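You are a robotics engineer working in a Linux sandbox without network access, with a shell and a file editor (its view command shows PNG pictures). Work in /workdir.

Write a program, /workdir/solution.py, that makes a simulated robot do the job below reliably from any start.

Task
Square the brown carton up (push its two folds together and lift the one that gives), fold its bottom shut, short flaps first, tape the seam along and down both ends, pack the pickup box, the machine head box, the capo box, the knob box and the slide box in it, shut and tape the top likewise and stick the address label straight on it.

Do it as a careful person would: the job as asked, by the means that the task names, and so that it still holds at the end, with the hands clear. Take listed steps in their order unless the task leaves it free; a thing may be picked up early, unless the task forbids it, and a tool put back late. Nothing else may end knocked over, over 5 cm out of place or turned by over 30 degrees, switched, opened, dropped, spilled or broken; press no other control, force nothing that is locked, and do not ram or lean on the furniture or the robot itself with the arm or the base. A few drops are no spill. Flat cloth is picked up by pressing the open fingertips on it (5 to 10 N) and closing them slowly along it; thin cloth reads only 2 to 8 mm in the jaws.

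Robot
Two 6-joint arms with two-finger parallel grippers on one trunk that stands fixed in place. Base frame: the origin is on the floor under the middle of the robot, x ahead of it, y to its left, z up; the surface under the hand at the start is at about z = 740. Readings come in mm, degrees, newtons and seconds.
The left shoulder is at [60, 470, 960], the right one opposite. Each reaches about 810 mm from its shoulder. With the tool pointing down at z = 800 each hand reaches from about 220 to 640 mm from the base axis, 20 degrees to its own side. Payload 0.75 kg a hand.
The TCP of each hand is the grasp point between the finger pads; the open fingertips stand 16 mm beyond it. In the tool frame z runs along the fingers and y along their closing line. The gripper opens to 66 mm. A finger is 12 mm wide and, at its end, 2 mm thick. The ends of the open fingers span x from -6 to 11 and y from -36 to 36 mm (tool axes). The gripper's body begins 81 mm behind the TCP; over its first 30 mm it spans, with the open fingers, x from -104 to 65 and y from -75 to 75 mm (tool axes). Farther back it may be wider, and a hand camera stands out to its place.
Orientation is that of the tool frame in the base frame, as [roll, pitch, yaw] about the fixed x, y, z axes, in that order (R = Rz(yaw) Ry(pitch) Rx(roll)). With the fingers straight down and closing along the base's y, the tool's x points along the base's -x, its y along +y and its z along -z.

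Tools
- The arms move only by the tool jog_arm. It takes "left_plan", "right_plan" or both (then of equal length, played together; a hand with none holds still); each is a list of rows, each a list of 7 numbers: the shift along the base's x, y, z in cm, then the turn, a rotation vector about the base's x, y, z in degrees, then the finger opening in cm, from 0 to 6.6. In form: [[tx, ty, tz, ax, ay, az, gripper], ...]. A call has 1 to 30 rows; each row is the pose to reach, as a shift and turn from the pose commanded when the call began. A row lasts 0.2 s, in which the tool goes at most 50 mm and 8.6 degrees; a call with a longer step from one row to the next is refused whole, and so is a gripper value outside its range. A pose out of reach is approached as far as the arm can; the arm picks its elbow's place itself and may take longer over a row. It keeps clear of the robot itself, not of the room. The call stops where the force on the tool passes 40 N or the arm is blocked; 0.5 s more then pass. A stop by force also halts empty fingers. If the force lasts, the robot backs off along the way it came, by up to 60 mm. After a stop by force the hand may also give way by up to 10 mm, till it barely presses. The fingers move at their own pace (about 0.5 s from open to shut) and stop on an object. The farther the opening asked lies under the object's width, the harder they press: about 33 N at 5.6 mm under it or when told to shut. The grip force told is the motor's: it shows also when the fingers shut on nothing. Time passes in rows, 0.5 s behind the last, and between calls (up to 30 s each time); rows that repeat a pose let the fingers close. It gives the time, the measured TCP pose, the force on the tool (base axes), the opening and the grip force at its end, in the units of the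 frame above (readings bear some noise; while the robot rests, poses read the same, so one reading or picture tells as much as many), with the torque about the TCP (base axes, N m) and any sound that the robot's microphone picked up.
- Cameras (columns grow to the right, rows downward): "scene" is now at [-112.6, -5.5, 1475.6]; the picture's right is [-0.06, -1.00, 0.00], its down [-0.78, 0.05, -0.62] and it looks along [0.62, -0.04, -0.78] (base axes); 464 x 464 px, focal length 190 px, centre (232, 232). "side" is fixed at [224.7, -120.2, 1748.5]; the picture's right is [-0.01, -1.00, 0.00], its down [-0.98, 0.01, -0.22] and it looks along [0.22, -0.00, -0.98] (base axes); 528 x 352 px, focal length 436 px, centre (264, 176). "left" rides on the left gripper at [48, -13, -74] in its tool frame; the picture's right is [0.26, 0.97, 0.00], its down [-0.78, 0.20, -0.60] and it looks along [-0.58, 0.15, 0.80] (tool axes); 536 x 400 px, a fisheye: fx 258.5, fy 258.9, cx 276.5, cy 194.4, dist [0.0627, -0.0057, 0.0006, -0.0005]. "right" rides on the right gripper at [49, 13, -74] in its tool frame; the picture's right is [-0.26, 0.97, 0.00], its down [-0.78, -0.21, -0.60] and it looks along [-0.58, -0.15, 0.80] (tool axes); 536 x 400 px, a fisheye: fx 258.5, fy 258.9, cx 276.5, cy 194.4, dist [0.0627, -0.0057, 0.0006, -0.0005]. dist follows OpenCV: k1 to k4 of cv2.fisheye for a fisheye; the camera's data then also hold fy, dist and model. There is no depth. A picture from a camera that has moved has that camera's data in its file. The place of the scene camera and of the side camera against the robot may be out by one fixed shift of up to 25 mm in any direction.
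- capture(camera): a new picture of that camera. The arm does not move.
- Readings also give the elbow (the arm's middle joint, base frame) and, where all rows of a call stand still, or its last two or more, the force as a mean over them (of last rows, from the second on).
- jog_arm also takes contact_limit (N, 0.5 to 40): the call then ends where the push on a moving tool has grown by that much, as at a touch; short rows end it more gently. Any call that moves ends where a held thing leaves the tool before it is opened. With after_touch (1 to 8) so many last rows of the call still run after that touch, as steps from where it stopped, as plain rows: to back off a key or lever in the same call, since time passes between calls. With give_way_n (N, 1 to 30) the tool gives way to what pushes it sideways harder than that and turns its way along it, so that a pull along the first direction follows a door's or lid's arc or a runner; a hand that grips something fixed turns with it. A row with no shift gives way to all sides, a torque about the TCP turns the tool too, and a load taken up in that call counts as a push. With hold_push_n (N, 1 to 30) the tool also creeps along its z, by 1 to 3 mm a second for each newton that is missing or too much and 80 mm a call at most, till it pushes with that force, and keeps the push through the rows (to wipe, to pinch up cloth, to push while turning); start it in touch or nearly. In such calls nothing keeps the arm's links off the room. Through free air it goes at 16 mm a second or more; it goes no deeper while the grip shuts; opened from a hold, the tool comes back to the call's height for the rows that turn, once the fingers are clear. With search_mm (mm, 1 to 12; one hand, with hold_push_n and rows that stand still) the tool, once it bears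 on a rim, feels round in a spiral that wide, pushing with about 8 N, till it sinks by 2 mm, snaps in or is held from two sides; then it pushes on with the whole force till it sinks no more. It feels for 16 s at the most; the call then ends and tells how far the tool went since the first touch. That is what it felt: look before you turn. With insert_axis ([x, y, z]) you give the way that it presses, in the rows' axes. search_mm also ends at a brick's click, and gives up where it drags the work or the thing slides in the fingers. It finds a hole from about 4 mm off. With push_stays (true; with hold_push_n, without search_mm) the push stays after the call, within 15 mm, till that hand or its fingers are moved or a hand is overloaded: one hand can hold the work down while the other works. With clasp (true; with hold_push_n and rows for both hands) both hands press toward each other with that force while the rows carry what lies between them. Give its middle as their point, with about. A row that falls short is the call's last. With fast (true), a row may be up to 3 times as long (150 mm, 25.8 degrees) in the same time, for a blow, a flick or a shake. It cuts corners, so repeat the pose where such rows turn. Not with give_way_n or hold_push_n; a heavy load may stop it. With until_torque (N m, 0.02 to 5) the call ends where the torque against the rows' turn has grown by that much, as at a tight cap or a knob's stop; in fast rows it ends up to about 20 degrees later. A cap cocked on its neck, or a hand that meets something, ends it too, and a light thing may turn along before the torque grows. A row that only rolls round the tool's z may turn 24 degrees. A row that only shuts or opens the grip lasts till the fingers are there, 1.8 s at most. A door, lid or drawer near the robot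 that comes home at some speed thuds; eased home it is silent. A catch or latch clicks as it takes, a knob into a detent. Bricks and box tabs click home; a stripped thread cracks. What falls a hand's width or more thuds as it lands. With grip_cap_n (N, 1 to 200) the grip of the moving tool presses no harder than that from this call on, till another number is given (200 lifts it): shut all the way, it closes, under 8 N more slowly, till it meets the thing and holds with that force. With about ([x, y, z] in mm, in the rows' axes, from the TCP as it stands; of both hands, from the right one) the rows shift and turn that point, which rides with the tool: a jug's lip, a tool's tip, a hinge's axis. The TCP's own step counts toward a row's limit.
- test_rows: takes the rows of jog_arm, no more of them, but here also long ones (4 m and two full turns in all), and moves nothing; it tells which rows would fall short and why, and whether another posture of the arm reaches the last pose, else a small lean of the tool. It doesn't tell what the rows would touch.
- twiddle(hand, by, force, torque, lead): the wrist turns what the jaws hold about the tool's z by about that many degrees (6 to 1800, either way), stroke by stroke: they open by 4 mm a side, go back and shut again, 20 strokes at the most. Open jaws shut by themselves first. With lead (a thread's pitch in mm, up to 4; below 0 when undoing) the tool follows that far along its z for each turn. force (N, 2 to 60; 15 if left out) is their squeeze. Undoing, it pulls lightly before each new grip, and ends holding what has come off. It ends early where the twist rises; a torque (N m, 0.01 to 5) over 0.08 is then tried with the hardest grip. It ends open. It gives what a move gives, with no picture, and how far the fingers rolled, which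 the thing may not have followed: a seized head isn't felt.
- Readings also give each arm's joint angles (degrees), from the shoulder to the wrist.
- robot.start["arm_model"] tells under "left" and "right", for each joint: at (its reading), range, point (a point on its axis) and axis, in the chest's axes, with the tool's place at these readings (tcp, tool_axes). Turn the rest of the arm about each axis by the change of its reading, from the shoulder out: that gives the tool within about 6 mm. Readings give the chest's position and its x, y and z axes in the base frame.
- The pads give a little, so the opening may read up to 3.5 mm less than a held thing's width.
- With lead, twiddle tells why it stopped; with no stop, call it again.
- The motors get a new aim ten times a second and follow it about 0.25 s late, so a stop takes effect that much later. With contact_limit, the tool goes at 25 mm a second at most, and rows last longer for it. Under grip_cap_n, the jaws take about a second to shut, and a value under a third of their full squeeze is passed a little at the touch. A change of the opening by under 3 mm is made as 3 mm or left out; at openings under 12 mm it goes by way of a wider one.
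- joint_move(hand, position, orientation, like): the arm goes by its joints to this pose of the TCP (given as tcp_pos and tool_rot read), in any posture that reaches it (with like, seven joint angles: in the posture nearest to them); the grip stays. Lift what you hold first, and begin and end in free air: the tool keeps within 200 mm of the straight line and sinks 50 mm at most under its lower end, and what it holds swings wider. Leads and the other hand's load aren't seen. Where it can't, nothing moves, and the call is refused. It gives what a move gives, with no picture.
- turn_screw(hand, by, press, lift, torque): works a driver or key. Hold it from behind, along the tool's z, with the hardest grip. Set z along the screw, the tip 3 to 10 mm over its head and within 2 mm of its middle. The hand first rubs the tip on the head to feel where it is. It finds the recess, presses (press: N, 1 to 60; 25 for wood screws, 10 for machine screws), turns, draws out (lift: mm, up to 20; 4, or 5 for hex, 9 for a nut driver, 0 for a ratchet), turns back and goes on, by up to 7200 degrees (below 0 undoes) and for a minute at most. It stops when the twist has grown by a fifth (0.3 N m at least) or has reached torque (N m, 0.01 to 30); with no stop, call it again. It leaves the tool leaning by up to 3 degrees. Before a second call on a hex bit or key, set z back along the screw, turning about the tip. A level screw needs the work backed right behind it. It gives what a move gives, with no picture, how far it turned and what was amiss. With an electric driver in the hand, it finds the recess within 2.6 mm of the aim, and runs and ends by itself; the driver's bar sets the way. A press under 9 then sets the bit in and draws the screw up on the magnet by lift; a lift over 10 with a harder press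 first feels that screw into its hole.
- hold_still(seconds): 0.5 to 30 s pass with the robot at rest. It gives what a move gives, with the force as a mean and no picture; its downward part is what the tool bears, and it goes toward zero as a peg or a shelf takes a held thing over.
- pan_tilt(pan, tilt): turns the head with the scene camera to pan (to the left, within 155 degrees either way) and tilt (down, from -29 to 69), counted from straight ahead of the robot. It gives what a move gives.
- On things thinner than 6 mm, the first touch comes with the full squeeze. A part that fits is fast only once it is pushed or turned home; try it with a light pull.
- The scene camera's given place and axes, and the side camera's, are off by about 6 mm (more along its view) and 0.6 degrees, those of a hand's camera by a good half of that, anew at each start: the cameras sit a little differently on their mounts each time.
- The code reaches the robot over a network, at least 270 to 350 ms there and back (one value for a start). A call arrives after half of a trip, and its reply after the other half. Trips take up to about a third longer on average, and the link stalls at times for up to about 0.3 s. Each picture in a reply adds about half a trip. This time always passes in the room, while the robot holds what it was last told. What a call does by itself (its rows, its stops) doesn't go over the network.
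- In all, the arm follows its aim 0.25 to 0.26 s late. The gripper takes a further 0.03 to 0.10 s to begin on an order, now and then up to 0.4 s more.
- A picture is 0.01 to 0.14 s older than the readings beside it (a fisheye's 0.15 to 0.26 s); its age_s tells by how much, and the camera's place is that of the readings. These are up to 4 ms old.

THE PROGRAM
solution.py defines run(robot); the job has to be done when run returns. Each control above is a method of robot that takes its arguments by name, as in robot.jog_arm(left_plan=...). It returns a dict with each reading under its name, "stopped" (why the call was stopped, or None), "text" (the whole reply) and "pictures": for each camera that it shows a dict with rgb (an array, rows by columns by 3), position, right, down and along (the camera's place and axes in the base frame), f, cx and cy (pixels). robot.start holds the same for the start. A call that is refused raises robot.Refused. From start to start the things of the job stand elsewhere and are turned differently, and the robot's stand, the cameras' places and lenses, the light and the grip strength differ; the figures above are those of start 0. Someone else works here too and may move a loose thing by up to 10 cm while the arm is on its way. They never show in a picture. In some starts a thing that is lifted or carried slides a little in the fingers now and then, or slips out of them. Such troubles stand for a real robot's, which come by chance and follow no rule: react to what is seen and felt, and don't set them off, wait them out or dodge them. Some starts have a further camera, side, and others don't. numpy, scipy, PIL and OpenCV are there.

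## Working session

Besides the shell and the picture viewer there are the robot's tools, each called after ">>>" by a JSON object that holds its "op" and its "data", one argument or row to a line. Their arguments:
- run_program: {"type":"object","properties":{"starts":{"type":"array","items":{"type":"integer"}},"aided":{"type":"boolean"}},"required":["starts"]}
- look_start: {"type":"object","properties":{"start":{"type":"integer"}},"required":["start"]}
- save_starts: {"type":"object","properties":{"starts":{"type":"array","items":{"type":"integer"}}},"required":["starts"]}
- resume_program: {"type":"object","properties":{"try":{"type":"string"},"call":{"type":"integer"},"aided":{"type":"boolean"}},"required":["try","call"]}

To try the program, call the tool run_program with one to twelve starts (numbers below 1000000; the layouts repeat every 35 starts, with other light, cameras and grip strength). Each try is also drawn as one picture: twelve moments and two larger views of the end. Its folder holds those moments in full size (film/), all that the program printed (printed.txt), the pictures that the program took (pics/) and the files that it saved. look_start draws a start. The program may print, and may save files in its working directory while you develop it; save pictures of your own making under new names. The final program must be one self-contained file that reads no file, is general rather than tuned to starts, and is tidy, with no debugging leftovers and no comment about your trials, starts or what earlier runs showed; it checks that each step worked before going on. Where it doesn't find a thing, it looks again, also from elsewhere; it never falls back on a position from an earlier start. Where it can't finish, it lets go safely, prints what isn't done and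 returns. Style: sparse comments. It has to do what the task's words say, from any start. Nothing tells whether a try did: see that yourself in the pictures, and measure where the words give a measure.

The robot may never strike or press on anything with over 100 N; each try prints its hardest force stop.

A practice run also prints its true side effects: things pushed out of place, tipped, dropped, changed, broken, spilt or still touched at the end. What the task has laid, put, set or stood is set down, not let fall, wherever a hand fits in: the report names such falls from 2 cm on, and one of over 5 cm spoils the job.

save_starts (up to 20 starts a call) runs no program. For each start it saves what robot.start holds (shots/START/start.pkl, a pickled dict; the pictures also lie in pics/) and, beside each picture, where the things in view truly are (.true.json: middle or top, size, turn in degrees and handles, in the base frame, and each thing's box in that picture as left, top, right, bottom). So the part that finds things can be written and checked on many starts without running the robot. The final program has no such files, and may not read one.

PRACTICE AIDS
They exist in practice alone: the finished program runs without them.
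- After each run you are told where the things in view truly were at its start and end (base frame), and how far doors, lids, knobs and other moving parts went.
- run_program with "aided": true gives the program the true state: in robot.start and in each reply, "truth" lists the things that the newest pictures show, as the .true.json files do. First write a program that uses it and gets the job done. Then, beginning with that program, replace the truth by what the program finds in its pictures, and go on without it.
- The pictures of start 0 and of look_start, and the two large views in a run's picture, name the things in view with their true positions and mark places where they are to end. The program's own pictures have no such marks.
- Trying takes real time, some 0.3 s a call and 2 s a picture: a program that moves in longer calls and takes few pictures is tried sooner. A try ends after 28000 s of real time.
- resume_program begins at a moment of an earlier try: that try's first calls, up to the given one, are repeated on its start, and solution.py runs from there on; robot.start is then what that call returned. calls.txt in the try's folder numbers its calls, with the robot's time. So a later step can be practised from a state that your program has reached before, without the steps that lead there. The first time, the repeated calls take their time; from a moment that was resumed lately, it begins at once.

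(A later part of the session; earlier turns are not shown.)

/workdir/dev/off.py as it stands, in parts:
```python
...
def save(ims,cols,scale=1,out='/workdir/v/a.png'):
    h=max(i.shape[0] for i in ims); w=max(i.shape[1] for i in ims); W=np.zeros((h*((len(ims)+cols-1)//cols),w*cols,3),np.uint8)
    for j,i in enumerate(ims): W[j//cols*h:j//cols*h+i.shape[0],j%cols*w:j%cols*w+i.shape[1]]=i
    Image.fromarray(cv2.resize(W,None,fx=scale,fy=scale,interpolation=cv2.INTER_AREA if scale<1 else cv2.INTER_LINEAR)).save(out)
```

```bash
cd /workdir/dev; sed -n 441,870p job.py; cat main.py head.py
```

```text
            return np.linalg.norm(swerve) / 6 + 2 * max(0, 20 - gap)
        swerves = sorted(map(np.array, product((0, -30), (0, -35, -70, 35), (0, 20))), key=cost)
        for limit, swerve in product((40, np.inf), swerves):
            plans = swing_plans(carton, goal, swerve)
            if self.rig.choose(self.right, plans, ("carton",), lenient=True)[0] < limit:
                log('swerve', swerve, round(cost(swerve)))
                return plans
        return None

    def swing(self, carton, goal):
        """Carry the carton by a flap till it is as a goal has it. False where the arm can't."""
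        rig, arm, plans = self.rig, self.right, self.swings(carton, goal.rim)
        if not plans:
            return False
        back, (pinch,), carry, (down,), leave = rig.begin(arm, plans, 34, ("carton",))
        rig.settle(arm)
        rig.move({arm: pinch}, step=10)
        if not 0.5 < rig.fingers(arm, 0) < 7 and not DRY:
            rig.fingers(arm, 34)
            rig.move({arm: back})
            raise Mishap("the flap isn't gripped")
        arm.bear(0.1)
        try:
            rig.move({arm: carry}, step=10, swing=4)
            note(self, 'upended', arm)
            rig.move({arm: down - EZ * 2}, step=4)
        finally:
            arm.bear()
            rig.fingers(arm, 34)
            self.eyes.expect(**vars(goal))
        rig.move({arm: leave}, step=12)
        return True

    def upend(self):
        def step(_):
            carton = self.find_carton()
            if carton.standing:
                self.claims.pop("lying" if carton.floored else "flat", None)
                return True
            rim = self.work + EZ * (UPRIGHT if carton.floored else BOTTOM_UP)
            if not self.swing(carton, carton.but(frame=rim, standing=True)):
                raise Awkward("the right arm can't stand the carton up from there")
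        self.retry(step, 6, "the carton isn't stood on end")

    def clasp(self, start, end, quarter=0):
        rig = self.rig
        legs = {arm: rig.begin(arm, clasp_plans(arm, start, end, quarter), 0, ("carton",)) for arm in rig.arms}
        rig.move({arm: legs[arm][0][1] for arm in legs})
        rig.settle(*rig.arms)
        rig.move({arm: legs[arm][1] for arm in legs}, step=3)
        note(self, 'clasp0', *rig.arms)
        # Fingertips that press too hard lodge in the card, so the squeeze is set by how far the arms give.
        inward = {arm: start.R[:, 0] * arm.side for arm in legs}
        more = (13 - sum((arm.aim.p - arm.now.p) @ inward[arm] for arm in legs)) / 2
        squeeze = {arm: Pose(arm.aim.R.T @ inward[arm] * more) for arm in legs}
        for k, size in ((1, 3), (2, 10), (3, 4)):
            rig.move({arm: [pose @ squeeze[arm] for pose in legs[arm][k]] for arm in legs}, step=size, swing=4)
            note(self, f'clasp{k}', *rig.arms)
        rig.move({arm: arm.now for arm in legs}, step=4)
        note(self, 'eased', *rig.arms)
        rig.move({arm: [pose + (arm.aim.p - legs[arm][3][0].p) for pose in legs[arm][4]] for arm in legs}, step=8)
        note(self, 'let go', *rig.arms)

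    def find_carton(self):
        """Look at the carton, and set it back if it has got away from where the hands can work on it."""
        for _ in range(3):
            self.eyes.stand_back()
            views = self.eyes.see()
            carton = self.eyes.look_at_carton(views)
            if self.claims:
                self.clear(views)
            goal = self.work + EZ * (carton.frame.p[2] - TABLE) if carton.standing else self.lying if carton.floored else self.flat
            slack = (8, 3) if self.awkward else (30, 9) if carton.standing else (np.inf, np.inf)
            self.awkward = False
            if np.all(np.less(carton.frame.gap(goal), slack)):
                break
            limp = not carton.floored and carton.flaps[:2].min() < 70
            if carton.skew < 65 and not carton.standing:
                self.drag(carton.frame, goal, carton.frame.gap(goal)[1] > 4)
            elif not (limp and self.swing(carton, carton.but(frame=goal))):
                middle = EZ * (-45 if carton.standing else WIDE)
                self.clasp(carton.frame + middle, goal + middle)
                self.eyes.expect(frame=goal)
        return carton

    def turn_on_side(self):
        def step(_):
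            carton = self.find_carton()
            if not carton.standing:
                return True
            self.clasp(carton.frame - EZ * 64, self.lying @ ON_SIDE, 90)
            self.eyes.expect(frame=self.lying, standing=False, flaps=(0, 0, 0, 0), floored=True)
        self.retry(step, 6, "the carton isn't turned over")

    # -- flaps

    def spread(self):
        rig = self.rig

        def step(_):
            carton = self.find_carton()
            if carton.flaps[2:].max() < -8:
                return True
            legs = {arm: rig.begin(arm, spread_plans(arm, carton.frame, max(angle, -4)), 0, ("carton",))
                    for arm, angle in zip(rig.arms, carton.flaps[:1:-1])}
            rig.settle(*rig.arms)
            for k in range(3):
                rig.move({arm: legs[arm][k] for arm in legs}, step=8)
                note(self, f'spread{k}', *rig.arms)
            self.eyes.expect(flaps=(0, 0, -18, -18))
        self.retry(step, 5, "the flaps don't stay open")

    def fold_shut(self):
        """The carton slides away from a flap that is being folded, so the other hand always bears on it."""
        rig, left, right = self.rig, self.left, self.right

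        def step(attempt):
            near, far = self.find_carton().flaps[2:]
            if min(near, far) > 40:
                return True
            wedged = near <= 40 and far < 20
            if wedged:
                self.fold_short((95, 90, 99)[attempt % 3])
            first, second = (left, right) if wedged or near > 40 else (right, left)
            leave = self.fold_long(first)
            if wedged:
                rig.move({right: right.aim + EZ * max(0, self.carton.frame.p[2] + 112 - right.aim.p[2])}, step=12)
            if self.eyes.look_at_carton().flaps[2 if first is left else 3] < 65:
                raise Mishap("a long flap isn't down")
            rig.move({second: self.fold_long(second)}, step=12)
            rig.move({first: leave}, step=8)
            self.eyes.expect(flaps=(90, 90, 50, 50))
        self.retry(step, 8, "the flaps don't stay folded")

    def fold_short(self, depth):
        rig, left, right, carton = self.rig, self.left, self.right, self.carton
        first = rig.begin(left, short_flap_plans(carton.frame, depth), 66, ("carton",))
        second = rig.begin(right, wedge_plans(carton.frame), 66, ("carton",))
        rig.settle(left, right)
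        way = [first[1][1] + EZ * 50] * 2 + first[1][2:] if carton.flaps[0] > 25 else first[0][1:] + first[1]
        self.together({left: way, right: second[0][1:] + second[1]}, step=8)
        note(self, 'short flaps', left, right)
        rig.move({right: second[2]}, step=5)
        note(self, 'wedge', left, right)
        rig.move({left: first[2]}, step=12)
        self.eyes.expect(flaps=(90, 90, *carton.flaps[2:]))
        rig.begin(left, near_flap_plans(carton.frame, carton.flaps[2]), 66, ("carton",))
        if self.eyes.look_at_carton().flaps[:2].min() < 72:
            raise Mishap("a short flap has sprung up")

    def fold_long(self, arm):
        """Fold a long flap and bear on it. Gives the way off it."""
        k, plans, grip = (2, near_flap_plans, 66) if arm is self.left else (3, far_flap_plans, 0)
        near, fold, leave = self.rig.begin(arm, plans(self.carton.frame, self.carton.flaps[k]), grip, ("carton",))
        self.rig.move({arm: near[1:] + fold}, step=8 if k == 2 else 6)
        note(self, 'near flap' if k == 2 else 'far flap', *self.rig.arms)
        self.eyes.expect(flaps=np.where(np.arange(4) == 5 - k, self.carton.flaps, 90))
        return leave

    # -- taping

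    def fetch_gun(self):
        rig, arm, gun = self.rig, self.right, self.eyes.look_at_gun()
        plans = inside(gun.inv(), [rig.begin(arm, gun_plans(gun), 55, ("gun", "table"))])
        for slack in (25, 7):
            rig.settle(arm)
            if max(self.eyes.look_at_gun().gap(gun)) > slack:
                raise Mishap("the tape gun has moved")
            gun = self.eyes.gun
            near, grip, lift = inside(gun, plans)[0]
            rig.move({arm: near[1] if slack > 10 else grip}, step=10)
        if not 15 < rig.fingers(arm, 0) < 45 and not DRY:
            rig.fingers(arm, 55)
            raise Mishap("the tape gun isn't gripped")
        note(self, 'gun gripped', arm)
        del self.room["gun"], self.room["gun handle"]
        gun = gun.turned(EZ * (heading(grip[0].R[:, 2]) - gun.yaw), arm.now.p)
        self.first_hold, self.gun_home = gun.inv() @ arm.now, self.gun_home or gun
        self.carry_gun(self.first_hold)
        rig.move({arm: lift}, step=10, swing=4)
        note(self, 'hoisted', arm)

    def carry_gun(self, hold):
        """Take note of how the gun lies in the hand. False where it has turned far from how it was gripped."""
        self.hold = hold
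        self.right.bear(0.5, np.column_stack([hold.inv() @ GUN_BALLS[:, :3], GUN_BALLS[:, 3]]))
        return hold.gap(self.first_hold)[1] < 16

    def has_gun(self):
        if self.hold and self.right.width < 10 and not DRY:
            self.eyes.put_gun(place(*(self.right.now @ self.hold.inv()).p[:2], self.gun_home.p[2], self.gun_home.yaw))
            self.right.bear()
            self.hold = None
            self.eyes.stand_back()
        return self.hold is not None

    def return_gun(self, _=0):
        rig, arm = self.rig, self.right
        if self.gun_home is None:
            return True
        if not self.has_gun():
            self.fetch_gun()

        def plans():
            # A gun that hangs askew turns back in the fingers as the table takes it.
            last = self.hold if self.carry_gun(self.hold) else self.first_hold
            return [[[pose @ self.hold.toward(last, k / 5) for k, pose in enumerate(way[::-1])]] for way in hoists(self.gun_home)]
        rig.begin(arm, plans(), None, ("table",))
        self.hold = self.eyes.gun_in_hand(arm, self.hold)
        down, = rig.begin(arm, plans(), None, ("table",))
        rig.settle(arm)
        rig.move({arm: down[1:]}, step=10, swing=4)
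        rig.move({arm: down[-1] - EZ * 7}, step=4)
        note(self, 'gun down', arm)
        arm.bear()
        self.eyes.put_gun(self.gun_home)
        self.hold = self.gun_home = None
        rig.fingers(arm, 55)
        with suppress(Mishap):
            rig.move({arm: arm.aim + EZ * 63})
        return True

    def tape(self):
        def step(attempt):
            if attempt:
                self.fold_shut()
            try:
                self.retry(self.start_tape, 4, "the tape doesn't take")
                self.run_tape()
            except Trouble as trouble:
                print("trying again:", trouble)
                log('MISHAP', trouble)
                self.draw_back()
            self.retry(self.return_gun, 4, "the tape gun isn't put back")
            self.eyes.stand_back()
            along, down_ends = self.eyes.seam_taped()
            if along and not down_ends and attempt >= 2:
                print("not made sure: the tape down the ends")
            return along and (down_ends or attempt >= 2)
        self.retry(step, 5, "the seam isn't taped")

    def tape_way(self):
        plans = tape_plans(self.carton.frame, self.hold)
        return next((plan for plan in plans if self.rig.rate(self.right, sum(plan, []), ("carton",), lenient=True)[0] < 60), plans[-1])

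    def start_tape(self, attempt):
        """With the flaps held down, press the tape's end on the carton's wall and draw it up to the rim."""
        rig, left, right, eyes = self.rig, self.left, self.right, self.eyes
        eyes.stand_back(left)
        if not self.has_gun():
            self.fetch_gun()
        for _ in range(3):
            rig.begin(right, [self.tape_way()], None, ("carton",))
            views, hold = eyes.see(), self.hold
            if not self.carry_gun(eyes.gun_in_hand(right, hold, views)) and attempt != 2:
                self.return_gun()
                raise Mishap("the tape gun has turned in the fingers")
            if max(hold.gap(self.hold)) < 4:
                break
        eyes.look_at_carton(views)
        near, press, _ = rig.begin(left, span_plans(self.carton.frame), 66, ("carton",))
        rig.settle(left)
        rig.move({left: near[1:] + press}, step=8)
        note(self, 'span', left)
        eyes.expect(flaps=(90, 90, 90, 90))
        if eyes.look_at_carton().flaps[2:].min() < 75:
            raise Mishap("the long flaps aren't pressed down")
        near, start = self.tape_way()[:2]
        rig.move({right: near[:2]}, step=15)
        rig.settle(right)
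        rig.sounds.clear()
        for harder in (0, 8):
            rig.move({right: near[2:] + [pose - self.carton.frame.R[:, 0] * harder for pose in start]}, step=4)
            note(self, 'tape', right, roller=True)
            if "rip" in self.heard() or DRY:
                return True
        rig.move({right: near[1]}, step=8)
        raise Mishap("no tape comes off the roll")

    def run_tape(self):
        """Once the tape sticks, the gun has to go on to where it cuts it."""
        rig, left, right = self.rig, self.left, self.right

        def roll(poses, step):
            for pose in poses:
                with suppress(Mishap):
                    rig.move({right: pose}, step=step, swing=step / 2)
                note(self, 'tape', right, roller=True)
        first, *rest = self.tape_way()[2:]
        roll(first, 5)
        try:
            rig.move({left: left.aim + EZ * 70}, step=8)
            ahead = np.vstack([right.balls(q) for q in (right.follow(dense(sum(rest, [right.aim]))) or [right.q])[::3]])
            rig.begin(left, steady_plans(self.carton.frame), 22, ("carton",), ahead)
            self.eyes.look_at_carton()
            _, touch, (firm,), _ = rig.begin(left, steady_plans(self.carton.frame), 22, ("carton",), ahead)
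            rig.move({left: touch}, step=6)
            self.bear_on(left, firm, 12)
            note(self, 'steady', left)
        except Mishap as mishap:
            print("going on with the carton not held:", mishap)
            self.eyes.stand_back(left)
        second, wall, off = self.tape_way()[3:]
        roll(second + wall[:1], 5)
        # Tape comes off only under some force, which shows in how far the arm gives.
        inward, roller = self.carton.frame.R[:, 0], self.hold.inv() @ ROLLER
        lacking = np.clip(13.5 - (right.aim @ roller - right.now @ roller) @ inward, 0, 8)
        for harder in (0, 7, 14):
            down = [pose + inward * (lacking + harder) for pose in wall]
            roll(down[1::-1] if harder else down[:1], 5)
            rig.sounds.clear()
            roll(down[1:], 5)
            if self.heard()[:1] == ["rip"] or DRY:
                break
        roll(off, 6)
        rig.move({left: left.aim + EZ * 78}, step=10)
        self.eyes.stand_back(left)

    # -- packing

    def pack(self):
        self.claims.clear()
        for name in BOXES:
            self.retry(lambda _: self.pack_box(name), 8, f"the {name} isn't packed")

    def pack_box(self, name):
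        eyes, arm = self.eyes, self.right
        eyes.look_at_boxes()
        size, side = eyes.sizes[name], int(name in STACKS[1])
        floor = sum(eyes.sizes[other][2] for other in STACKS[side] if other in self.packed)

        def goal(watcher=None):
            if watcher:
                eyes.look_at_carton()
            return self.carton.frame @ place((2 * side - 1) * (40 + min(16, size[0] / 2 - 18)), 0,
                                             6 - HIGH + floor + size[2] / 2, end + 180 * (1 - side))

        for hold in self.pickable(name, arm, packing=True):
            end = 0 if hold.p[0] < 0 else 180
            if self.reachable(arm, goal() @ hold, name, ignore=("carton",), height=180):
                self.eyes.stand_back(self.left)
                if self.carry(name, arm, hold, goal, ("carton",)):
                    self.packed[name] = eyes.boxes.pop(name)
                    del self.room[name]
                    return True
                return False
        # The left hand brings it, or else a box that is in the way, to where the right hand can take it.
        centre = V(295, 5)
        others = sorted(set(eyes.boxes) - {name}, key=lambda other: np.linalg.norm(eyes.boxes[other].p[:2] - centre))
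        hand_over = lambda limit: self.relocate(
            name, centre, suits=lambda spot: spot.p[1] < 90 and any(self.pickable(name, arm, spot, limit, True)))
        if not (hand_over(12) or any(self.relocate(other, V(380, 300)) for other in others
                                     if np.linalg.norm(eyes.boxes[other].p[:2] - centre) < 140)
                or hand_over(24) or not any(self.pickable(name, self.left)) and self.rake(name)):
            raise Trouble(f"the {name} is out of reach")

    # -- the label

    def label(self):
        self.retry(self.peel, 5, "the label isn't taken")
        self.retry(self.lay, 3, "the label isn't laid on")
        self.retry(self.smooth, 3, "the label isn't pressed down")

    def plan_label(self, label):
        """Which hand is to take the label and how, and where the carton must stand for that."""
        rig, ways = self.rig, []
        for cost, work in sorted(around(self.work, (0, 35), (0, -45, -75), (0, -15)), key=lambda pair: pair[0]):
            self.room["carton"] = Carton(work + EZ * UPRIGHT, True, 90, [90] * 4, True).block()
            for arm in rig.arms:
                spot = label_spot(work + EZ * UPRIGHT, arm)
                base = cost - 3 * arm.side + rig.choose(rig.other(arm), dab_plans(spot, (52, -50)), ("carton",))[0]
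                ways += [(base + hold.gap(label_holds()[0])[0] + rig.choose(arm, [peel_plan(label, hold)], ("feeder",))[0]
                          + rig.choose(arm, [lay_plan(spot, hold)], ("carton",))[0], work, arm, hold) for hold in label_holds()]
            if min(way[0] for way in ways) < cost + 40:
                break
        self.eyes.expect()
        return min(ways, key=lambda way: way[0])[1:]

    def peel(self, attempt):
        rig, eyes = self.rig, self.eyes
        self.work, *self.sticker = self.plan_label(eyes.look_at_label())
        arm, hold = self.sticker
        self.find_carton()
        label = eyes.look_at_label()
        rig.begin(arm, [peel_plan(label, hold)], 30, ("feeder",))
        rig.settle(arm)
        near, pinch, peel = rig.begin(arm, [peel_plan(eyes.look_at_label(), hold)], 30, ("feeder",))
        rig.move({arm: near[1]}, step=10)
        rig.settle(arm)
        rig.move({arm: pinch[0] + eyes.label.R[:, 0] * 2 * attempt}, step=8)
        rig.fingers(arm, 0)
        rig.move({arm: peel}, step=6)
        return not eyes.label_on_feeder()

    def lay(self, _):
        rig, (arm, hold) = self.rig, self.sticker
        other = rig.other(arm)
        rig.begin(arm, [lay_plan(label_spot(self.carton.frame, arm), hold)], None, ("carton",))
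        self.eyes.look_at_carton()
        near, lay, leave = lay_plan(label_spot(self.carton.frame, arm), hold)
        rig.move({arm: near[1]})
        rig.settle(arm)
        rig.move({arm: lay}, step=6)
        note(self, 'laid', arm)
        near, dabs, _ = rig.begin(other, dab_plans(label_spot(self.carton.frame, arm), (46, 30, 14, 0)), 0, ("carton",))
        rig.move({other: near[1]})
        rig.settle(other)
        rig.move({other: dabs}, step=7)
        rig.fingers(arm, 14)
        rig.move({arm: leave}, step=5)
        rig.move({other: other.aim + EZ * 25})
        return True

    def smooth(self, attempt):
        rig, arm = self.rig, self.sticker[0]
        other = rig.other(arm)
        self.eyes.stand_back(*[arm, other][:attempt + 1])
        self.eyes.look_at_carton()
        near, dabs, leave = rig.begin(other, dab_plans(label_spot(self.carton.frame, arm), (-7, -17, -28, -39, -50, 7, 22, 38, 52)), 0, ("carton",))
        rig.move({other: near[1:] + dabs + leave}, step=7)
        self.eyes.stand_back()
        return self.eyes.label_on_carton(label_spot(self.carton.frame, arm))


def run(robot):
    job = Job(robot)
    steps = job.steps()
    for k, (_, step) in enumerate(steps):
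        try:
            job.do(step)
        except Exception as trouble:
            print(f"Stopped: {trouble}. Not done: {', '.join(name for name, _ in steps[k:])}.")
            job.let_go()
            return
    print("The carton is packed, taped and labelled.")
"""Squares a flat carton up, tapes its bottom, packs five small boxes in it, tapes its top and sticks a label on.

Lengths are in mm and angles in degrees. Things are found by fitting their shapes to outlines in all cameras at once,
and each move is chosen among several plans by how well the arm can follow it clear of the room."""
```

```bash
cd /workdir; ls shots | head -50; cat dev/rp.py; cat dev/mk.sh; cat dev/da.sh; cat dev/tidy.py; cat /tmp/ed.py /tmp/f
```

```text
0
1
10
11
12
13
14
15
16
17
18
19
2
20
21
22
23
24
25
26
27
28
29
3
30
31
32
33
34
4
5
6
7
8
9
# offline replay helpers
import sys,glob,pickle,json,runpy,base64,os,numpy as np,cv2
from PIL import Image
os.chdir('/tmp/dry')
G=runpy.run_path('/tmp/dry/solution.py')['run'].__globals__; globals().update(G)
class Replay:
    Refused=Exception
    def __init__(s,name):
        s.run=sorted(glob.glob('/workdir/runs/'+name+'*'))[0]; f=open(s.run+'/looks.pkl','rb'); L=[]
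        while True:
            try: L.append(pickle.load(f))
            except EOFError: break
        P=sorted(glob.glob(s.run+'/pics/*.png'),key=lambda p:(int(p.split('/')[-1].split('_')[0]),p)); P=[p for p in P if '/000_' not in p]
        s.L={l[0]:(*l[1:],p) for l,p in zip(L[::-1],P[::-1])}; s.start={}
    def job(s,ck):
        G['CKPT']=base64.b64encode(open(f'{s.run}/ck_{ck}.pkl','rb').read()); s.J=restore(s); return s.J
    def capture(s,camera):
        c,R,T,p=s.L[s.at]; d=json.load(open(p[:-3]+'json')); d['rgb']=np.array(Image.open(p).convert('RGB'))
        return {'pictures':{c:d}}
    def views(s,*ns):
        out=[]; s.T={}
        for n in ns:
            s.at=n; c,R,T,p=s.L[n]
            if R:
                for a in s.J.rig.arms: a.read(R); a.q=a.q_now
            s.T.update({t['name']:t for t in T or []}); out+=s.J.eyes.see(c)
        return out
    def batch(s,n):
        ns=[n]
        while ns[0]-1 in s.L and s.L[ns[0]-1][0] not in [s.L[k][0] for k in ns]: ns.insert(0,ns[0]-1)
        return s.views(*ns)
PAL=np.array([(60,110,70),(150,110,60),(255,140,0),(220,0,0),(255,255,0),(0,80,255),(0,255,0),(235,235,235),(20,20,20),(120,0,140)],np.uint8)
def draw(views,shapes=(),at=None,half=110,kinds=True,size=400,both=False):
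    rows=[]
    for mode in ((0,1) if both else (int(kinds),)):
      ims=[]
      for v in views:
        im=PAL[v.kind] if mode else np.clip(v.colour*np.array([90,110,85]),0,255).astype(np.uint8)
        c=v.project(at) if at is not None else np.array(im.shape[1::-1])/2; h=half*(v.zoom(at) if at is not None else 1); k=size/2/h
        M=np.array([[k,0,size/2-k*c[0]],[0,k,size/2-k*c[1]]]); im=cv2.warpAffine(im,M,(size,size),flags=cv2.INTER_NEAREST if mode else cv2.INTER_CUBIC)
        for faces,col in zip(shapes,[(0,255,255),(255,0,255),(255,255,255)]):
            p,al=edge_points(faces); px=(v.project(p-al/2)-c)*k+size/2; m=np.zeros((size,size),np.uint8)
            for poly in px.reshape(len(faces),-1,2): cv2.fillPoly(m,[np.round(poly).astype(np.int32)],1)
            cv2.drawContours(im,cv2.findContours(m,cv2.RETR_LIST,cv2.CHAIN_APPROX_NONE)[0],-1,col,1)
        ims.append(im)
      rows.append(np.hstack(ims))
    Image.fromarray(np.vstack(rows)).save('/workdir/v/a.png')
#!/bin/bash
# mk.sh [-c ckpt.pkl,ckpt.pkl] [-l last | -l +count] files...
cd /workdir/dev; CK=None; LAST=99
if [ "$1" = "-c" ]; then CK="["; for f in ${2//,/ }; do CK="$CK'$(base64 -w0 /workdir/$f)',"; python3 -c "import pickle;print('$f: resume at call',pickle.load(open('/workdir/$f','rb')))"; done; CK="$CK]"; shift; shift; fi
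if [ "$1" = "-l" ]; then LAST=$2; shift; shift; fi
(cat core.py aid.py; echo "CKPT=$CK; LAST='$LAST'"; cat things.py sight.py eyes.py plans.py job.py "$@") > ../solution.py; python3 -m py_compile ../solution.py; cp ../solution.py /tmp/dry/
#!/bin/bash
# dry-run many layouts, two at a time
cd /workdir/dev; export OMP_NUM_THREADS=1 OPENBLAS_NUM_THREADS=1
echo ${@:-$(seq 0 34)} | tr ' ' '\n' | xargs -P2 -I{} sh -c 'python3 dry.py {} > /tmp/dry/{}.out 2>&1; echo {} $(grep -c relocate /tmp/dry/{}/log.txt) $(grep "^site" /tmp/dry/{}/log.txt | sed "s/site \(.\)[a-z]*/\1/; s/740\. *//; s/\.[0-9]*//g") $(grep "trying again" /tmp/dry/{}.out | sort | uniq -c | cut -c1-90) $(tail -1 /tmp/dry/{}.out | sed "s/<run_path>.//" | cut -c1-100)'
# builds the final program
import re,ast,sys
s=''.join(open('/workdir/dev/'+f).read() for f in 'head.py core.py things.py sight.py eyes.py plans.py job.py main.py'.split())
s=re.sub(r'^ *(log|note|check)\(.*\n','',s,flags=re.M); s=re.sub(r'^ *if DRY:.*\n','',s,flags=re.M)
s=s.replace(' and not DRY','').replace(' or DRY','').replace('4 if DRY else ','')
open('/workdir/solution.py','w').write(s)
t=ast.parse(s); assert not re.search(r'\b(DRY|HELD|log|note|explain|truth)\(|DRY',s)
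names=[n.id for n in ast.walk(t) if isinstance(n,ast.Name) and isinstance(n.ctx,ast.Load)]+[n.attr for n in ast.walk(t) if isinstance(n,ast.Attribute) and isinstance(n.ctx,ast.Load)]
print('unused defs',[n.name for n in ast.walk(t) if isinstance(n,(ast.FunctionDef,ast.ClassDef)) and n.name not in names and not n.name.startswith('__')])
print('unused attrs',{n.attr for n in ast.walk(t) if isinstance(n,ast.Attribute) and isinstance(n.ctx,ast.Store)}-set(names))
for f in [t]+[n for n in ast.walk(t) if isinstance(n,ast.FunctionDef)]:
    L={n.id for n in ast.walk(f) if isinstance(n,ast.Name) and isinstance(n.ctx,ast.Load)}
    S={n.id for n in ast.walk(f) if isinstance(n,ast.Name) and isinstance(n.ctx,ast.Store)}|{n.name for n in ast.walk(f) if isinstance(n,ast.ExceptHandler) and n.name}|{a.arg for a in getattr(getattr(f,'args',None),'args',[])}
    if S-L-{'_','self'}: print('unused in',getattr(f,'name','module'),S-L-{'_','self'})
print(len(s.split('\n')),'lines, longest',max(map(len,s.split('\n'))))
import sys
def sub(f,a,b,n=1):
    s=open('/workdir/dev/'+f).read()
    if s.count(a)<1: print('MISSING',f,a[:60]); return
    if s.count(a)>n: print('MANY',f,s.count(a),a[:60]); return
    open('/workdir/dev/'+f,'w').write(s.replace(a,b))
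def between(f,a,z,b):
    s=open('/workdir/dev/'+f).read(); i=s.index(a); j=s.index(z,i+len(a)) if z else len(s)
    open('/workdir/dev/'+f,'w').write(s[:i]+b+s[j:])
#!/bin/bash
grep -vE "see (pickup|machine|capo|knob|slide)|begin aim|alt|in the way" | cut -c1-${1:-215} | sed -E 's/ (btf|ltf|ftf|rtf|rbf|fbf|bbf|lbf)=-?0(\.[01])?\b//g; s/  +/ /g; s/ 740\. ?\]/]/; s/ tilt0//'
```

```bash
cd /workdir; python3 -c "
from PIL import Image
import glob
ns=[0,3,8,13,21,26,28,33]
W=Image.new('RGB',(464*4,464*2))
for i,n in enumerate(ns):
    f=glob.glob(f'shots/{n}/pics/*scene.png')[0]
    W.paste(Image.open(f).convert('RGB'),(464*(i%4),464*(i//4)))
W.save('v/a.png')"
```

```text
(no output)
```

View /workdir/v/a.png

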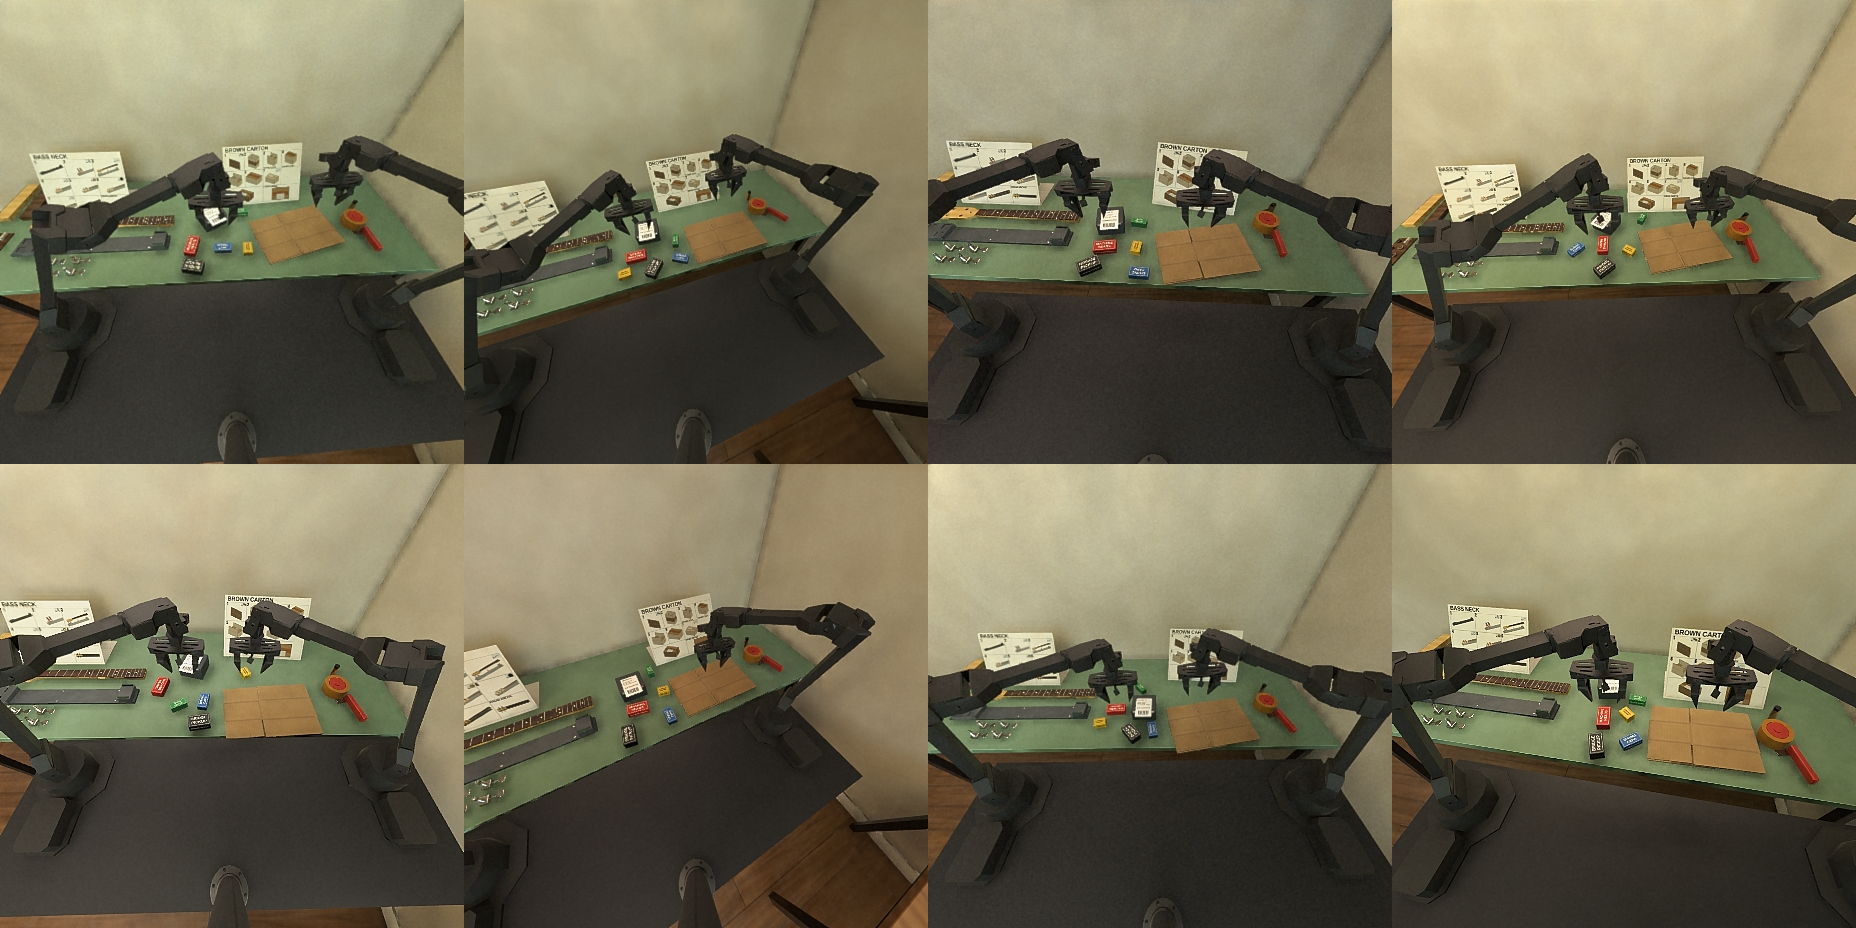

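```bash
cd /workdir/dev; cat sight.py; cat aid.py | head -120; cat stub.py
```

```text
# ---------------------------------------------------------------- pictures

BARE, BROWN, ORANGE, RED, YELLOW, BLUE, GREEN, PALE, DARK, HIDDEN = range(10)
# Chroma against the table's green: red minus green, yellow minus blue.
HUES = np.array([(BARE, 0, 0), (BROWN, .115, .09), (BROWN, .15, .13), (BROWN, .17, .2), (ORANGE, .23, .3), (ORANGE, .28, .4),
                 (RED, .25, .12), (RED, .42, .23), (YELLOW, .1, .24), (YELLOW, .16, .4), (BLUE, -.03, -.2), (GREEN, -.11, .01),
                 (DARK, .085, .045), (PALE, .07, .02), (PALE, .055, -.06), (PALE, .04, -.1)], np.float32)
FINGER = np.array([(-9, -2, 19), (-9, 6, 19), (-30, 40, -45), (-40, -12, -80), (26, 44, -75), (26, -6, -75), (14, 4, 19)], float)


def votes(own, behind=(BARE,)):
    """For each kind of pixel: 1 where it shows a thing, -1 where it shows what can only lie behind it."""
    table = np.zeros(10, np.float32)
    table[list(own)], table[list(behind)] = 1, -1
    return table


def table_tint(rgb):
    pixels = rgb[::2, ::2].reshape(-1, 3) + 4.0
    r, g, b = pixels.T
    return np.median(pixels[(r < 0.95 * g) & (b < 0.88 * g) & (r > 0.7 * g) & (g > 60)], axis=0)


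def sample(image, pixels, how=cv2.INTER_NEAREST):
    spots = pixels.reshape(len(pixels), -1, 2).astype(np.float32)
    return cv2.remap(image, spots, None, how).reshape(pixels.shape[:-1] + image.shape[2:])


class View:
    """A picture, its pixels sorted by colour, with its camera."""

    def __init__(self, name, picture, tint):
        self.name = name
        u, _, vt = np.linalg.svd(np.stack([picture["right"], picture["down"], picture["along"]], 1))
        self.given = self.pose = Pose(picture["position"], u @ vt)
        self.f, self.c = V(picture["f"], picture.get("fy", picture["f"])), V(picture["cx"], picture["cy"]) - 0.5
        self.k = np.array(picture["dist"], float) if picture.get("model") == "fisheye" else None
        self.colour = ((picture["rgb"] + 4.0) / tint).astype(np.float32)
        r, g, b = cv2.split(cv2.GaussianBlur(self.colour, (0, 0), 0.7))
        light = r + g + b
        hue = np.dstack([(r - g) / light, (r + g - 2 * b) / light / 1.732])
        nearest = np.argmin([((hue - known) ** 2).sum(2) for known in HUES[:, 1:]], axis=0)
        self.kind = HUES[nearest, 0].astype(np.uint8)
        self.kind[(self.kind == PALE) & (light < 3) | (light < 1.0)] = DARK
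        # White print on green has the table's hue.
        self.kind[cv2.morphologyEx((self.kind == GREEN).astype(np.uint8), cv2.MORPH_CLOSE, np.ones((7, 7))) > 0] = GREEN
        self.dim = (self.kind == DARK) | (self.kind == BARE) & (light < 1.6)

    def bulge(self, t):
        t2 = t * t
        return 1 + t2 * (self.k[0] + t2 * (self.k[1] + t2 * (self.k[2] + t2 * self.k[3])))

    def project(self, points):
        X = (np.asarray(points, float) - self.pose.p) @ self.pose.R
        if self.k is None:
            return X[..., :2] / np.maximum(X[..., 2:], 30) * self.f + self.c
        r = np.maximum(np.hypot(X[..., 0], X[..., 1]), 1e-9)
        t = np.arctan2(r, X[..., 2])
        return X[..., :2] * (t * self.bulge(np.minimum(t, 1.6)) / r)[..., None] * self.f + self.c

    def ground(self):
        """Where each pixel's ray meets the table's plane."""
        slopes = (np.dstack(np.indices(self.kind.shape)[::-1]) - self.c) / self.f
        if self.k is not None:
            t, r = np.linspace(0, 1.5, 200), np.linalg.norm(slopes, axis=2, keepdims=True) + 1e-9
            slopes *= np.interp(r, t * self.bulge(t), np.tan(t)) / r
        rays = slopes @ self.pose.R.T[:2] + self.pose.R[:, 2]
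        return self.pose.p + rays * (self.pose.p[2] - TABLE) / np.maximum(-rays[..., 2:], 0.05)

    def zoom(self, points):
        """Pixels to the millimetre."""
        return self.f[0] / np.linalg.norm(points - self.pose.p, axis=-1)

    def hide(self, balls, outlines=()):
        """Mark the dark pixels that may show the robot itself."""
        mask = np.zeros_like(self.kind)
        for ball, pixel in zip(balls, self.project(balls[:, :3])):
            if (ball[:3] - self.pose.p) @ self.pose.R[:, 2] > ball[3]:
                cv2.circle(mask, tuple(pixel.astype(int).tolist()), int((ball[3] + 18) * self.zoom(ball[:3]) * 1.15), 1, -1)
        for outline in outlines:
            cv2.fillPoly(mask, [cv2.convexHull(self.project(edge_points(outline[None])[0]).astype(np.int32))], 1)
        self.kind[(mask > 0) & self.dim] = HIDDEN

    def shadow(self, faces, scale=1):
        """The pixels that some faces cover."""
        mask = np.zeros(np.multiply(self.kind.shape, scale), np.uint8)
        points, along = edge_points(faces)
        corners = (self.project(points - along / 2) + 0.5) * scale - 0.5
        for polygon in np.round(corners * 16).astype(np.int32).reshape(len(faces), -1, 2):
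            cv2.fillPoly(mask, [polygon], 1, shift=4)
        return mask

    def cover(self, faces, vote):
        """By how many pixels a shape covers more of its colour than of the background."""
        return cv2.calcHist([self.kind], [0], self.shadow(faces), [10], [0, 10]).ravel() @ vote

    def edges(self, faces, vote, reach):
        """Pair the points on a shape's outline with the edges seen near them.
        Gives their numbers, normals, edge pixels and weights, and the weight of those that the picture belies."""
        points, along = edge_points(faces)
        pixels = self.project(points)
        within = np.all((pixels > 4) & (pixels < V(*self.kind.shape[::-1]) - 5), axis=1)
        if not within.any():
            return None
        step = (self.project(points + along * 0.01) - pixels) * 100
        length = np.linalg.norm(step, axis=1) + 1e-9
        normal = step[:, ::-1] * V(1, -1) / length[:, None]
        beside = sample(self.shadow(faces, 3), (pixels[:, None] + normal[:, None] * V(-0.8, -3.5, 0.8, 3.5)[:, None]) * 3 + 1)
        beside = beside.reshape(-1, 2, 2).any(2)
        index = np.flatnonzero(within & (beside[:, 0] != beside[:, 1]))
        if not len(index):
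            return None
        pixels, normal = pixels[index], normal[index] * np.where(beside[index, :1], 1, -1)
        weight = np.minimum(length[index] / 10, 1.5)
        scale = np.clip(1.7 * self.zoom(points[index]), 1, 3)[:, None]
        reach = int(round(reach * np.median(scale)))
        line = lambda t: pixels[:, None] + normal[:, None] * t[..., None]
        seen = sample(vote[self.kind], line(np.arange(-reach - 4, reach + 5)))
        runs = np.lib.stride_tricks.sliding_window_view(seen, 4, axis=1).mean(2)
        inner, outer = runs[:, :-5], runs[:, 5:]
        merit = np.where((inner > 0.45) & (outer < -0.7), inner - outer - np.abs(np.arange(-reach, reach + 1)) * 0.03, -9)
        found, at = merit.max(1) > -9, merit.argmax(1) - reach
        belied = ~found & ((inner[:, reach] < -0.7) | (outer[:, reach] > 0.7))
        colours = sample(self.colour, line(at[:, None] + np.arange(-2.5, 3)), cv2.INTER_LINEAR)
        colours -= colours[:, -1:]
        share = np.clip((colours * colours[:, :1]).sum(2) / ((colours[:, :1] ** 2).sum(2) + 1e-6), 0, 1)
        edge = line((at + np.clip(share.sum(1) - 3, -1.2, 1.2))[:, None])[:, 0]
        return index[found], (normal / scale)[found], edge[found], weight[found], weight[belied].sum()


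def fit(model, spread, views, reaches=(16, 9, 5, 3, 3), start=None):
    """Match shapes to their outlines in some views. model(x) gives the shapes as (faces, votes) and may move the views;
    spread is how far each x is likely to be from zero. Gives x and the weights of the outline that is met and missed."""
    x = np.zeros(len(spread)) if start is None else start / spread
    for reach in reaches:
        shapes, pairs, missed = model(x * spread), [], 0.0
        firsts = np.cumsum([0] + [faces.size * 2 for faces, _ in shapes])
        for view in views:
            found = [(first, view.edges(*shape, reach)) for first, shape in zip(firsts, shapes)]
            found = [(first + edges[0], *edges[1:]) for first, edges in found if edges]
            if found:
                missed += sum(edges[4] for edges in found)
                pairs.append((view, *(np.concatenate(column) for column in list(zip(*found))[:4])))
        if not pairs:
            return x * spread, 0.0, 0.0

        def gaps(x):
            points = np.vstack([edge_points(faces)[0] for faces, _ in model(x * spread)])
            return np.concatenate([((view.project(points[index]) - edge) * normal).sum(1) for view, index, normal, edge, _ in pairs])

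        gap, weight = gaps(x), np.concatenate([pair[4] for pair in pairs])
        slope = np.column_stack([(gaps(x + nudge) - gap) * 1e3 for nudge in np.eye(len(x)) * 1e-3])
        step = np.zeros(len(x))
        for soft in (reach / 1.5, reach / 3, reach / 4):
            heavy = slope.T * weight / (1 + ((gap + slope @ step) / soft) ** 2)
            step = -np.linalg.solve(heavy @ slope + np.eye(len(x)), heavy @ gap + x)
        x = x + step
    near = np.abs(gap + slope @ step) < 1.8
    model(x * spread)
    return x * spread, weight[near].sum(), missed + weight[~near].sum()

import pickle
np.set_printoptions(precision=1,suppress=True,linewidth=200)
def truth(r): return {t['name']:t for t in r.get('truth',[])}
def cstate(r):
    T=truth(r); s=''
    c=T.get('brown carton')
    if c: s+=f"C{[int(x) for x in c['centre']]} yaw{c['yaw']:.0f} tilt{c['tilt']} "
    for n,t in sorted(T.items()):
        if 'now' in t and 'carton' in n: s+=''.join(w[0] for w in n.split()[2:])+f"={t['now']:g} "
    return s
def log(*a):
    with open('log.txt','a') as f: print(*a,file=f)
def show(rig,tag,*arms):
    log(f"{tag} t{rig.reply['clock']:.0f}",*[f"{a.name[0]}{a.now.p} e{a.now.p-a.aim.p} F{a.force} w{a.width}" for a in arms],'|',cstate(rig.reply), *[l for l in rig.reply['text'].split('\n') if 'sound' in l or 'heard' in l])
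def snap(rig,*cams):
    for c in cams: r=rig.robot.capture(camera=c)
    return r
def goto(rig,goals,grip=None):
    for a,p in goals.items():
        q=a.ik(p,a.q)
        if q is None: raise Trouble(f'{a.name} no ik {p.p}')
        rig.travel(a,q,grip)
CAMT={'left':Pose(V(48,-13,-74),axes(V(-0.58,0.15,0.80),x=V(0.26,0.97,0))),'right':Pose(V(49,13,-74),axes(V(-0.58,-0.15,0.80),x=V(-0.26,0.97,0)))}
def look(h,target,along,dist,up):
    return Pose(target-unit(along)*dist,axes(along,y=np.asarray(up,float)))@CAMT[h].inv()
import io, base64
class Counted:
    T={}; last=0; R=None; LINES=set(); first=0
    def __init__(s,robot,n=0): s._r=robot; s.n=n; s.start=robot.start; s.Refused=robot.Refused
    def __getattr__(s,k):
        f=getattr(s._r,k)
        def g(**kw):
            s.n+=1; Counted.last=s.n; r=f(**kw)
            for l in r['text'].split('\n'):
                key=re.sub(r'[-0-9.]+','',l)
                if key not in Counted.LINES and 'truly' not in l:
                    Counted.LINES.add(key)
                    if s.n>s.first+12: log('TEXT',s.n,l[:300])
            if k!='capture': Counted.T={}; Counted.R={q:v for q,v in r.items() if q.startswith(('left','right'))}
            else:
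                Counted.T.update(truth(r))
                with open('looks.pkl','ab') as o: pickle.dump((s.n,kw['camera'],Counted.R,r.get('truth')),o)
            return r
        return g
def checkpoint(name,obj,robot):
    class P(pickle.Pickler):
        def persistent_id(s,o):
            if o is robot: return 'robot'
            if isinstance(o,type) and globals().get(o.__name__) is o and o.__module__==Pose.__module__: return o.__name__
            if isinstance(o,np.ndarray) and o.dtype==np.uint8 and o.size>200000: return 'none'
    with open(f'ck_{name}.pkl','wb') as f:
        pickle.dump(robot.n,f); P(f).dump(obj)
    log('CHECKPOINT',name,robot.n)
def restore(robot):
    class U(pickle.Unpickler):
        def persistent_load(s,k): return robot if k=='robot' else None if k=='none' else globals()[k]
    got=[]
    for c in CKPT if isinstance(CKPT,list) else [CKPT]:
        f=io.BytesIO(base64.b64decode(c)); got.append((pickle.load(f),U(f).load()))
    robot.n,o=min(got,key=lambda g:abs(g[1].rig.reply['clock']-robot.start.get('clock',0)))
    Counted.first=robot.n
    o.eyes.__dict__.setdefault('ways',{}); o.__dict__.setdefault('barred',[]); o.__dict__.setdefault('spoilt',[]); o.__dict__.setdefault('awkward',False); o.__dict__.setdefault('skimming',-2.5)
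    return o
def cal20(rig):
    L,R=rig.arms
    L.offset,L.shift=V(0.31,0.33,-0.47,-1.32,-0.31,-1.17),V(-3.56,-1.61,-0.31)
    R.offset,R.shift=V(0.95,-0.05,0.29,-3.31,1.71,2.29),V(6.71,3.86,0.81)
def view(arm,target,along,dist,zmin=800,avoid=()):
    """feasible pose whose camera sits at target-along*dist and looks roughly at target"""
    best=None
    for extra in (0,40,80,120,160,220):
      for roll in range(-180,180,20):
        for ax in (0,15,30,-15):
          for ay in (0,20,-20):
            P=look(arm.name,target,along,dist+extra,EZ if abs(unit(along)[2])<0.95 else EX)
            C=P@CAMT[arm.name]; C=C@Pose((0,0,0),Rz(roll)@Rx(-ax)@Ry(ay)); P=C@CAMT[arm.name].inv()
            pts=P@np.array([[0,36,16],[0,-36,16],[65,0,-62],[-104,0,-100],[-104,0,-150],[0,75,-81],[0,-75,-81],[0,0,-200.]])
            if pts[:,2].min()<zmin: continue
            q=arm.ik(P,arm.q)
            if q is None or np.any(q<Q_LOW+5) or np.any(q>Q_HIGH-5): continue
            if any(clearance(arm.balls(q),b)<10 for b in avoid): continue
            cost=extra*0.5+abs(roll)*0.2+abs(ax)+abs(ay)+np.abs(q-arm.q).max()*0.1
            if best is None or cost<best[0]: best=(cost,P)
      if best: return best[1]
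    raise Trouble('no view')
def start_for(arm,poses):
    ok=[q for q in arm.postures(poses[0]) if arm.follow(dense(poses),q) is not None]
    return min(ok,key=lambda q:np.abs(q-arm.q).max(),default=None)
DRY=False
def why(rig,arm,poses,ignore=()):
    poses=dense(poses)
    if not arm.postures(poses[0]): print('no posture; wrist dist',np.linalg.norm(poses[0].p-poses[0].R[:,2]*HAND-arm.shoulder))
    for first in arm.postures(poses[0]):
        path=arm.follow(poses,first)
        if path is None: print('cannot follow from',first); continue
        Q=np.array(path); gaps={}
        for n in rig.room:
            if n in ignore: continue
            g=gauge([rig.room[n]]); gaps[n]=round(min(g(arm.balls(q)).min() for q in path))
        o=rig.other(arm); gaps['arm']=round(min(clearance(arm.balls(q),o.balls(o.q)) for q in path))
        print(Q[0],Q[-1],'slack',round(min((Q-Q_LOW).min(),(Q_HIGH-Q).min())),'jerk',round(np.abs(np.diff(Q,axis=0)).max(initial=0)),{k:g for k,g in gaps.items() if g<25})
def explain(rig,arm,plans,ignore=(),beside=None):
    out=[]
    for plan in plans:
        poses=dense(sum(plan,[])); rs=[]
        for first in arm.postures(poses[0]):
            path=arm.follow(poses,first)
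            if path is None:
                k=next(i for i in range(len(poses)) if arm.follow(poses[:i+1],first) is None); rs.append((-50,f'follow{k}/{len(poses)}'+('far' if np.linalg.norm(poses[k].p-poses[k].R[:,2]*HAND-arm.shoulder)>603 else ''))); continue
            Q=np.array(path); B=[arm.balls(q) for q in path]; A=np.vstack(B); g={n:gauge([b])(A).min() for n,b in rig.room.items() if not n.startswith(ignore)}
            g['clutter']=(rig.room.clutter.query(A[:,:3])[0]-A[:,3]).min(); g['elbow']=min(map(arm.elbow_room,B)); S=np.minimum(Q-Q_LOW,Q_HIGH-Q).min(0); g[f'q{S.argmin()}']=S.min()-8; g['jerk']=21-np.abs(np.diff(Q,axis=0)).max(initial=0)
            if beside is not None: g['arm']=clearance(A,beside)+10
            k=min(g,key=g.get); rs.append((g[k],f'{k}{g[k]:.0f}'))
        out.append(max(rs,default=(-99,'far' if np.linalg.norm(poses[0].p-poses[0].R[:,2]*HAND-arm.shoulder)>603 else 'limits')))
    return ' '.join(dict.fromkeys(s for _,s in sorted(out,reverse=True)))[:200]
def note(job,tag,*arms,roller=False):
    rig=job.rig; F=job.carton.frame; x=''
    if roller: x=f"roller{F.inv()@(job.right.now@job.hold.inv()@ROLLER)} {job.heard().count('rip')}rip {'snap'*job.heard().count('snap')}"
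    log(f"{tag} #{rig.robot.n}",*[f"{a.name[0]} e{F.R.T@(a.now.p-a.aim.p)} F{F.R.T@a.force} w{a.width:.0f}" for a in arms],x,'|',re.sub(r' (bw|rw)=[-0-9.]*','',cstate(rig.reply)))
def check(name,m,*more):
    T=Counted.T; s=f"  see {name} #{Counted.last} {m.met:.0f}/{m.missed:.0f}"; p=m.thing
    if name=='carton':
        g=lambda n: T.get('brown carton '+n,{}).get('now'); fl=('left','right','back','front') if p.floored and p.standing else ('left','right','front','back'); t=T.get('brown carton inside')
        s+=f" {p.frame.p} {p.frame.yaw:.0f} {'S' if p.standing else 'L'} skew {p.skew:.0f}({g('left wall')}) flaps {np.round(p.flaps)}({[g(n+(' top flap' if p.floored else ' bottom flap')) for n in fl]})"
        if t:
            G=place(*t['top'][:2],TABLE,t['yaw']); fr=G@Pose((82*cosd(p.skew),0,0)) if p.standing else G@Pose((0,-44 if p.floored else 44,0))
            s+=f" err{(p.frame.p-fr.p)[:2]} {wrap(p.frame.yaw-fr.yaw):.1f}"
    elif p is not None:
        k,o,per={'gun':('red tape gun',0,360),'label':('address label',90,360)}.get(name,(name,0,180)); t=T.get(k)
        s+=f" {p.p} {p.yaw:.0f}"+(f" err{p.p-t['centre']} {wrap(p.yaw-t['yaw']-o,per):.1f}" if t else '')+' '+' '.join(str(np.round(a,1)) for a in more)
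    log(s)
class Blind(Eyes):
    def see(s,*n): return []
    def survey(s):
        T=truth(s.rig.robot.start); s.top=GRID[...,0]>245; s.free=(GRID[...,0]>262)&(GRID[...,0]<680)&(GRID[...,1]<560); pts=[]
        for n,t in T.items():
            if n in BOXES: s.put_box(n,place(*t['centre'],t['yaw']))
        t=T['address label']; s.put_label(place(*t['centre'],t['yaw']+90)); t=T.get('red tape gun',dict(centre=(540,-560,769),yaw=5)); s.put_gun(place(*t['centre'],t['yaw']))
        t=T['brown carton inside']; s.carton=Carton(place(*t['top'][:2],TABLE,t['yaw'])@Pose((0,44,0)),skew=2); s.expect()
        P=s.rig.robot.start.get('clutter')
        if P is not None: s.room.clutter=cKDTree(P[0]); s.free=P[1]
    def look_at_gun(s): return s.gun
    def look_at_label(s): return s.label
    def label_on_feeder(s): return False
    def label_on_carton(s,p): return True
    def seam_taped(s): return True,True
    def gun_in_hand(s,arm,hold,v=None): return hold
    def look_at_boxes(s,v=None): pass
    def look_at_box(s,n,arm): return s.boxes[n]
    def box_in_hand(s,n,arm,hold): return hold
    def look_at_carton(s,v=None): s.expect(); return s.carton
FIRST=0
def run(robot):
    global Eyes
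    if DRY: Eyes=Blind
    robot=Counted(robot)
    job=restore(robot) if CKPT else Job(robot)
    if DRY: job.eyes.__class__=Blind
    steps=job.steps()
    first=FIRST if FIRST else getattr(job,'next',0)
    for k in range(first,min(len(steps),int(LAST)+(first if LAST[0]=='+' else 1))):
        log('=====',k,steps[k][0],'t',job.rig.reply['clock'],'call',robot.n); 
        try: job.do(steps[k][1])
        except Trouble as e:
            if DRY: raise
            print('TROUBLE',k,e); return
        job.next=k+1; checkpoint(str(k+1),job,robot)
```

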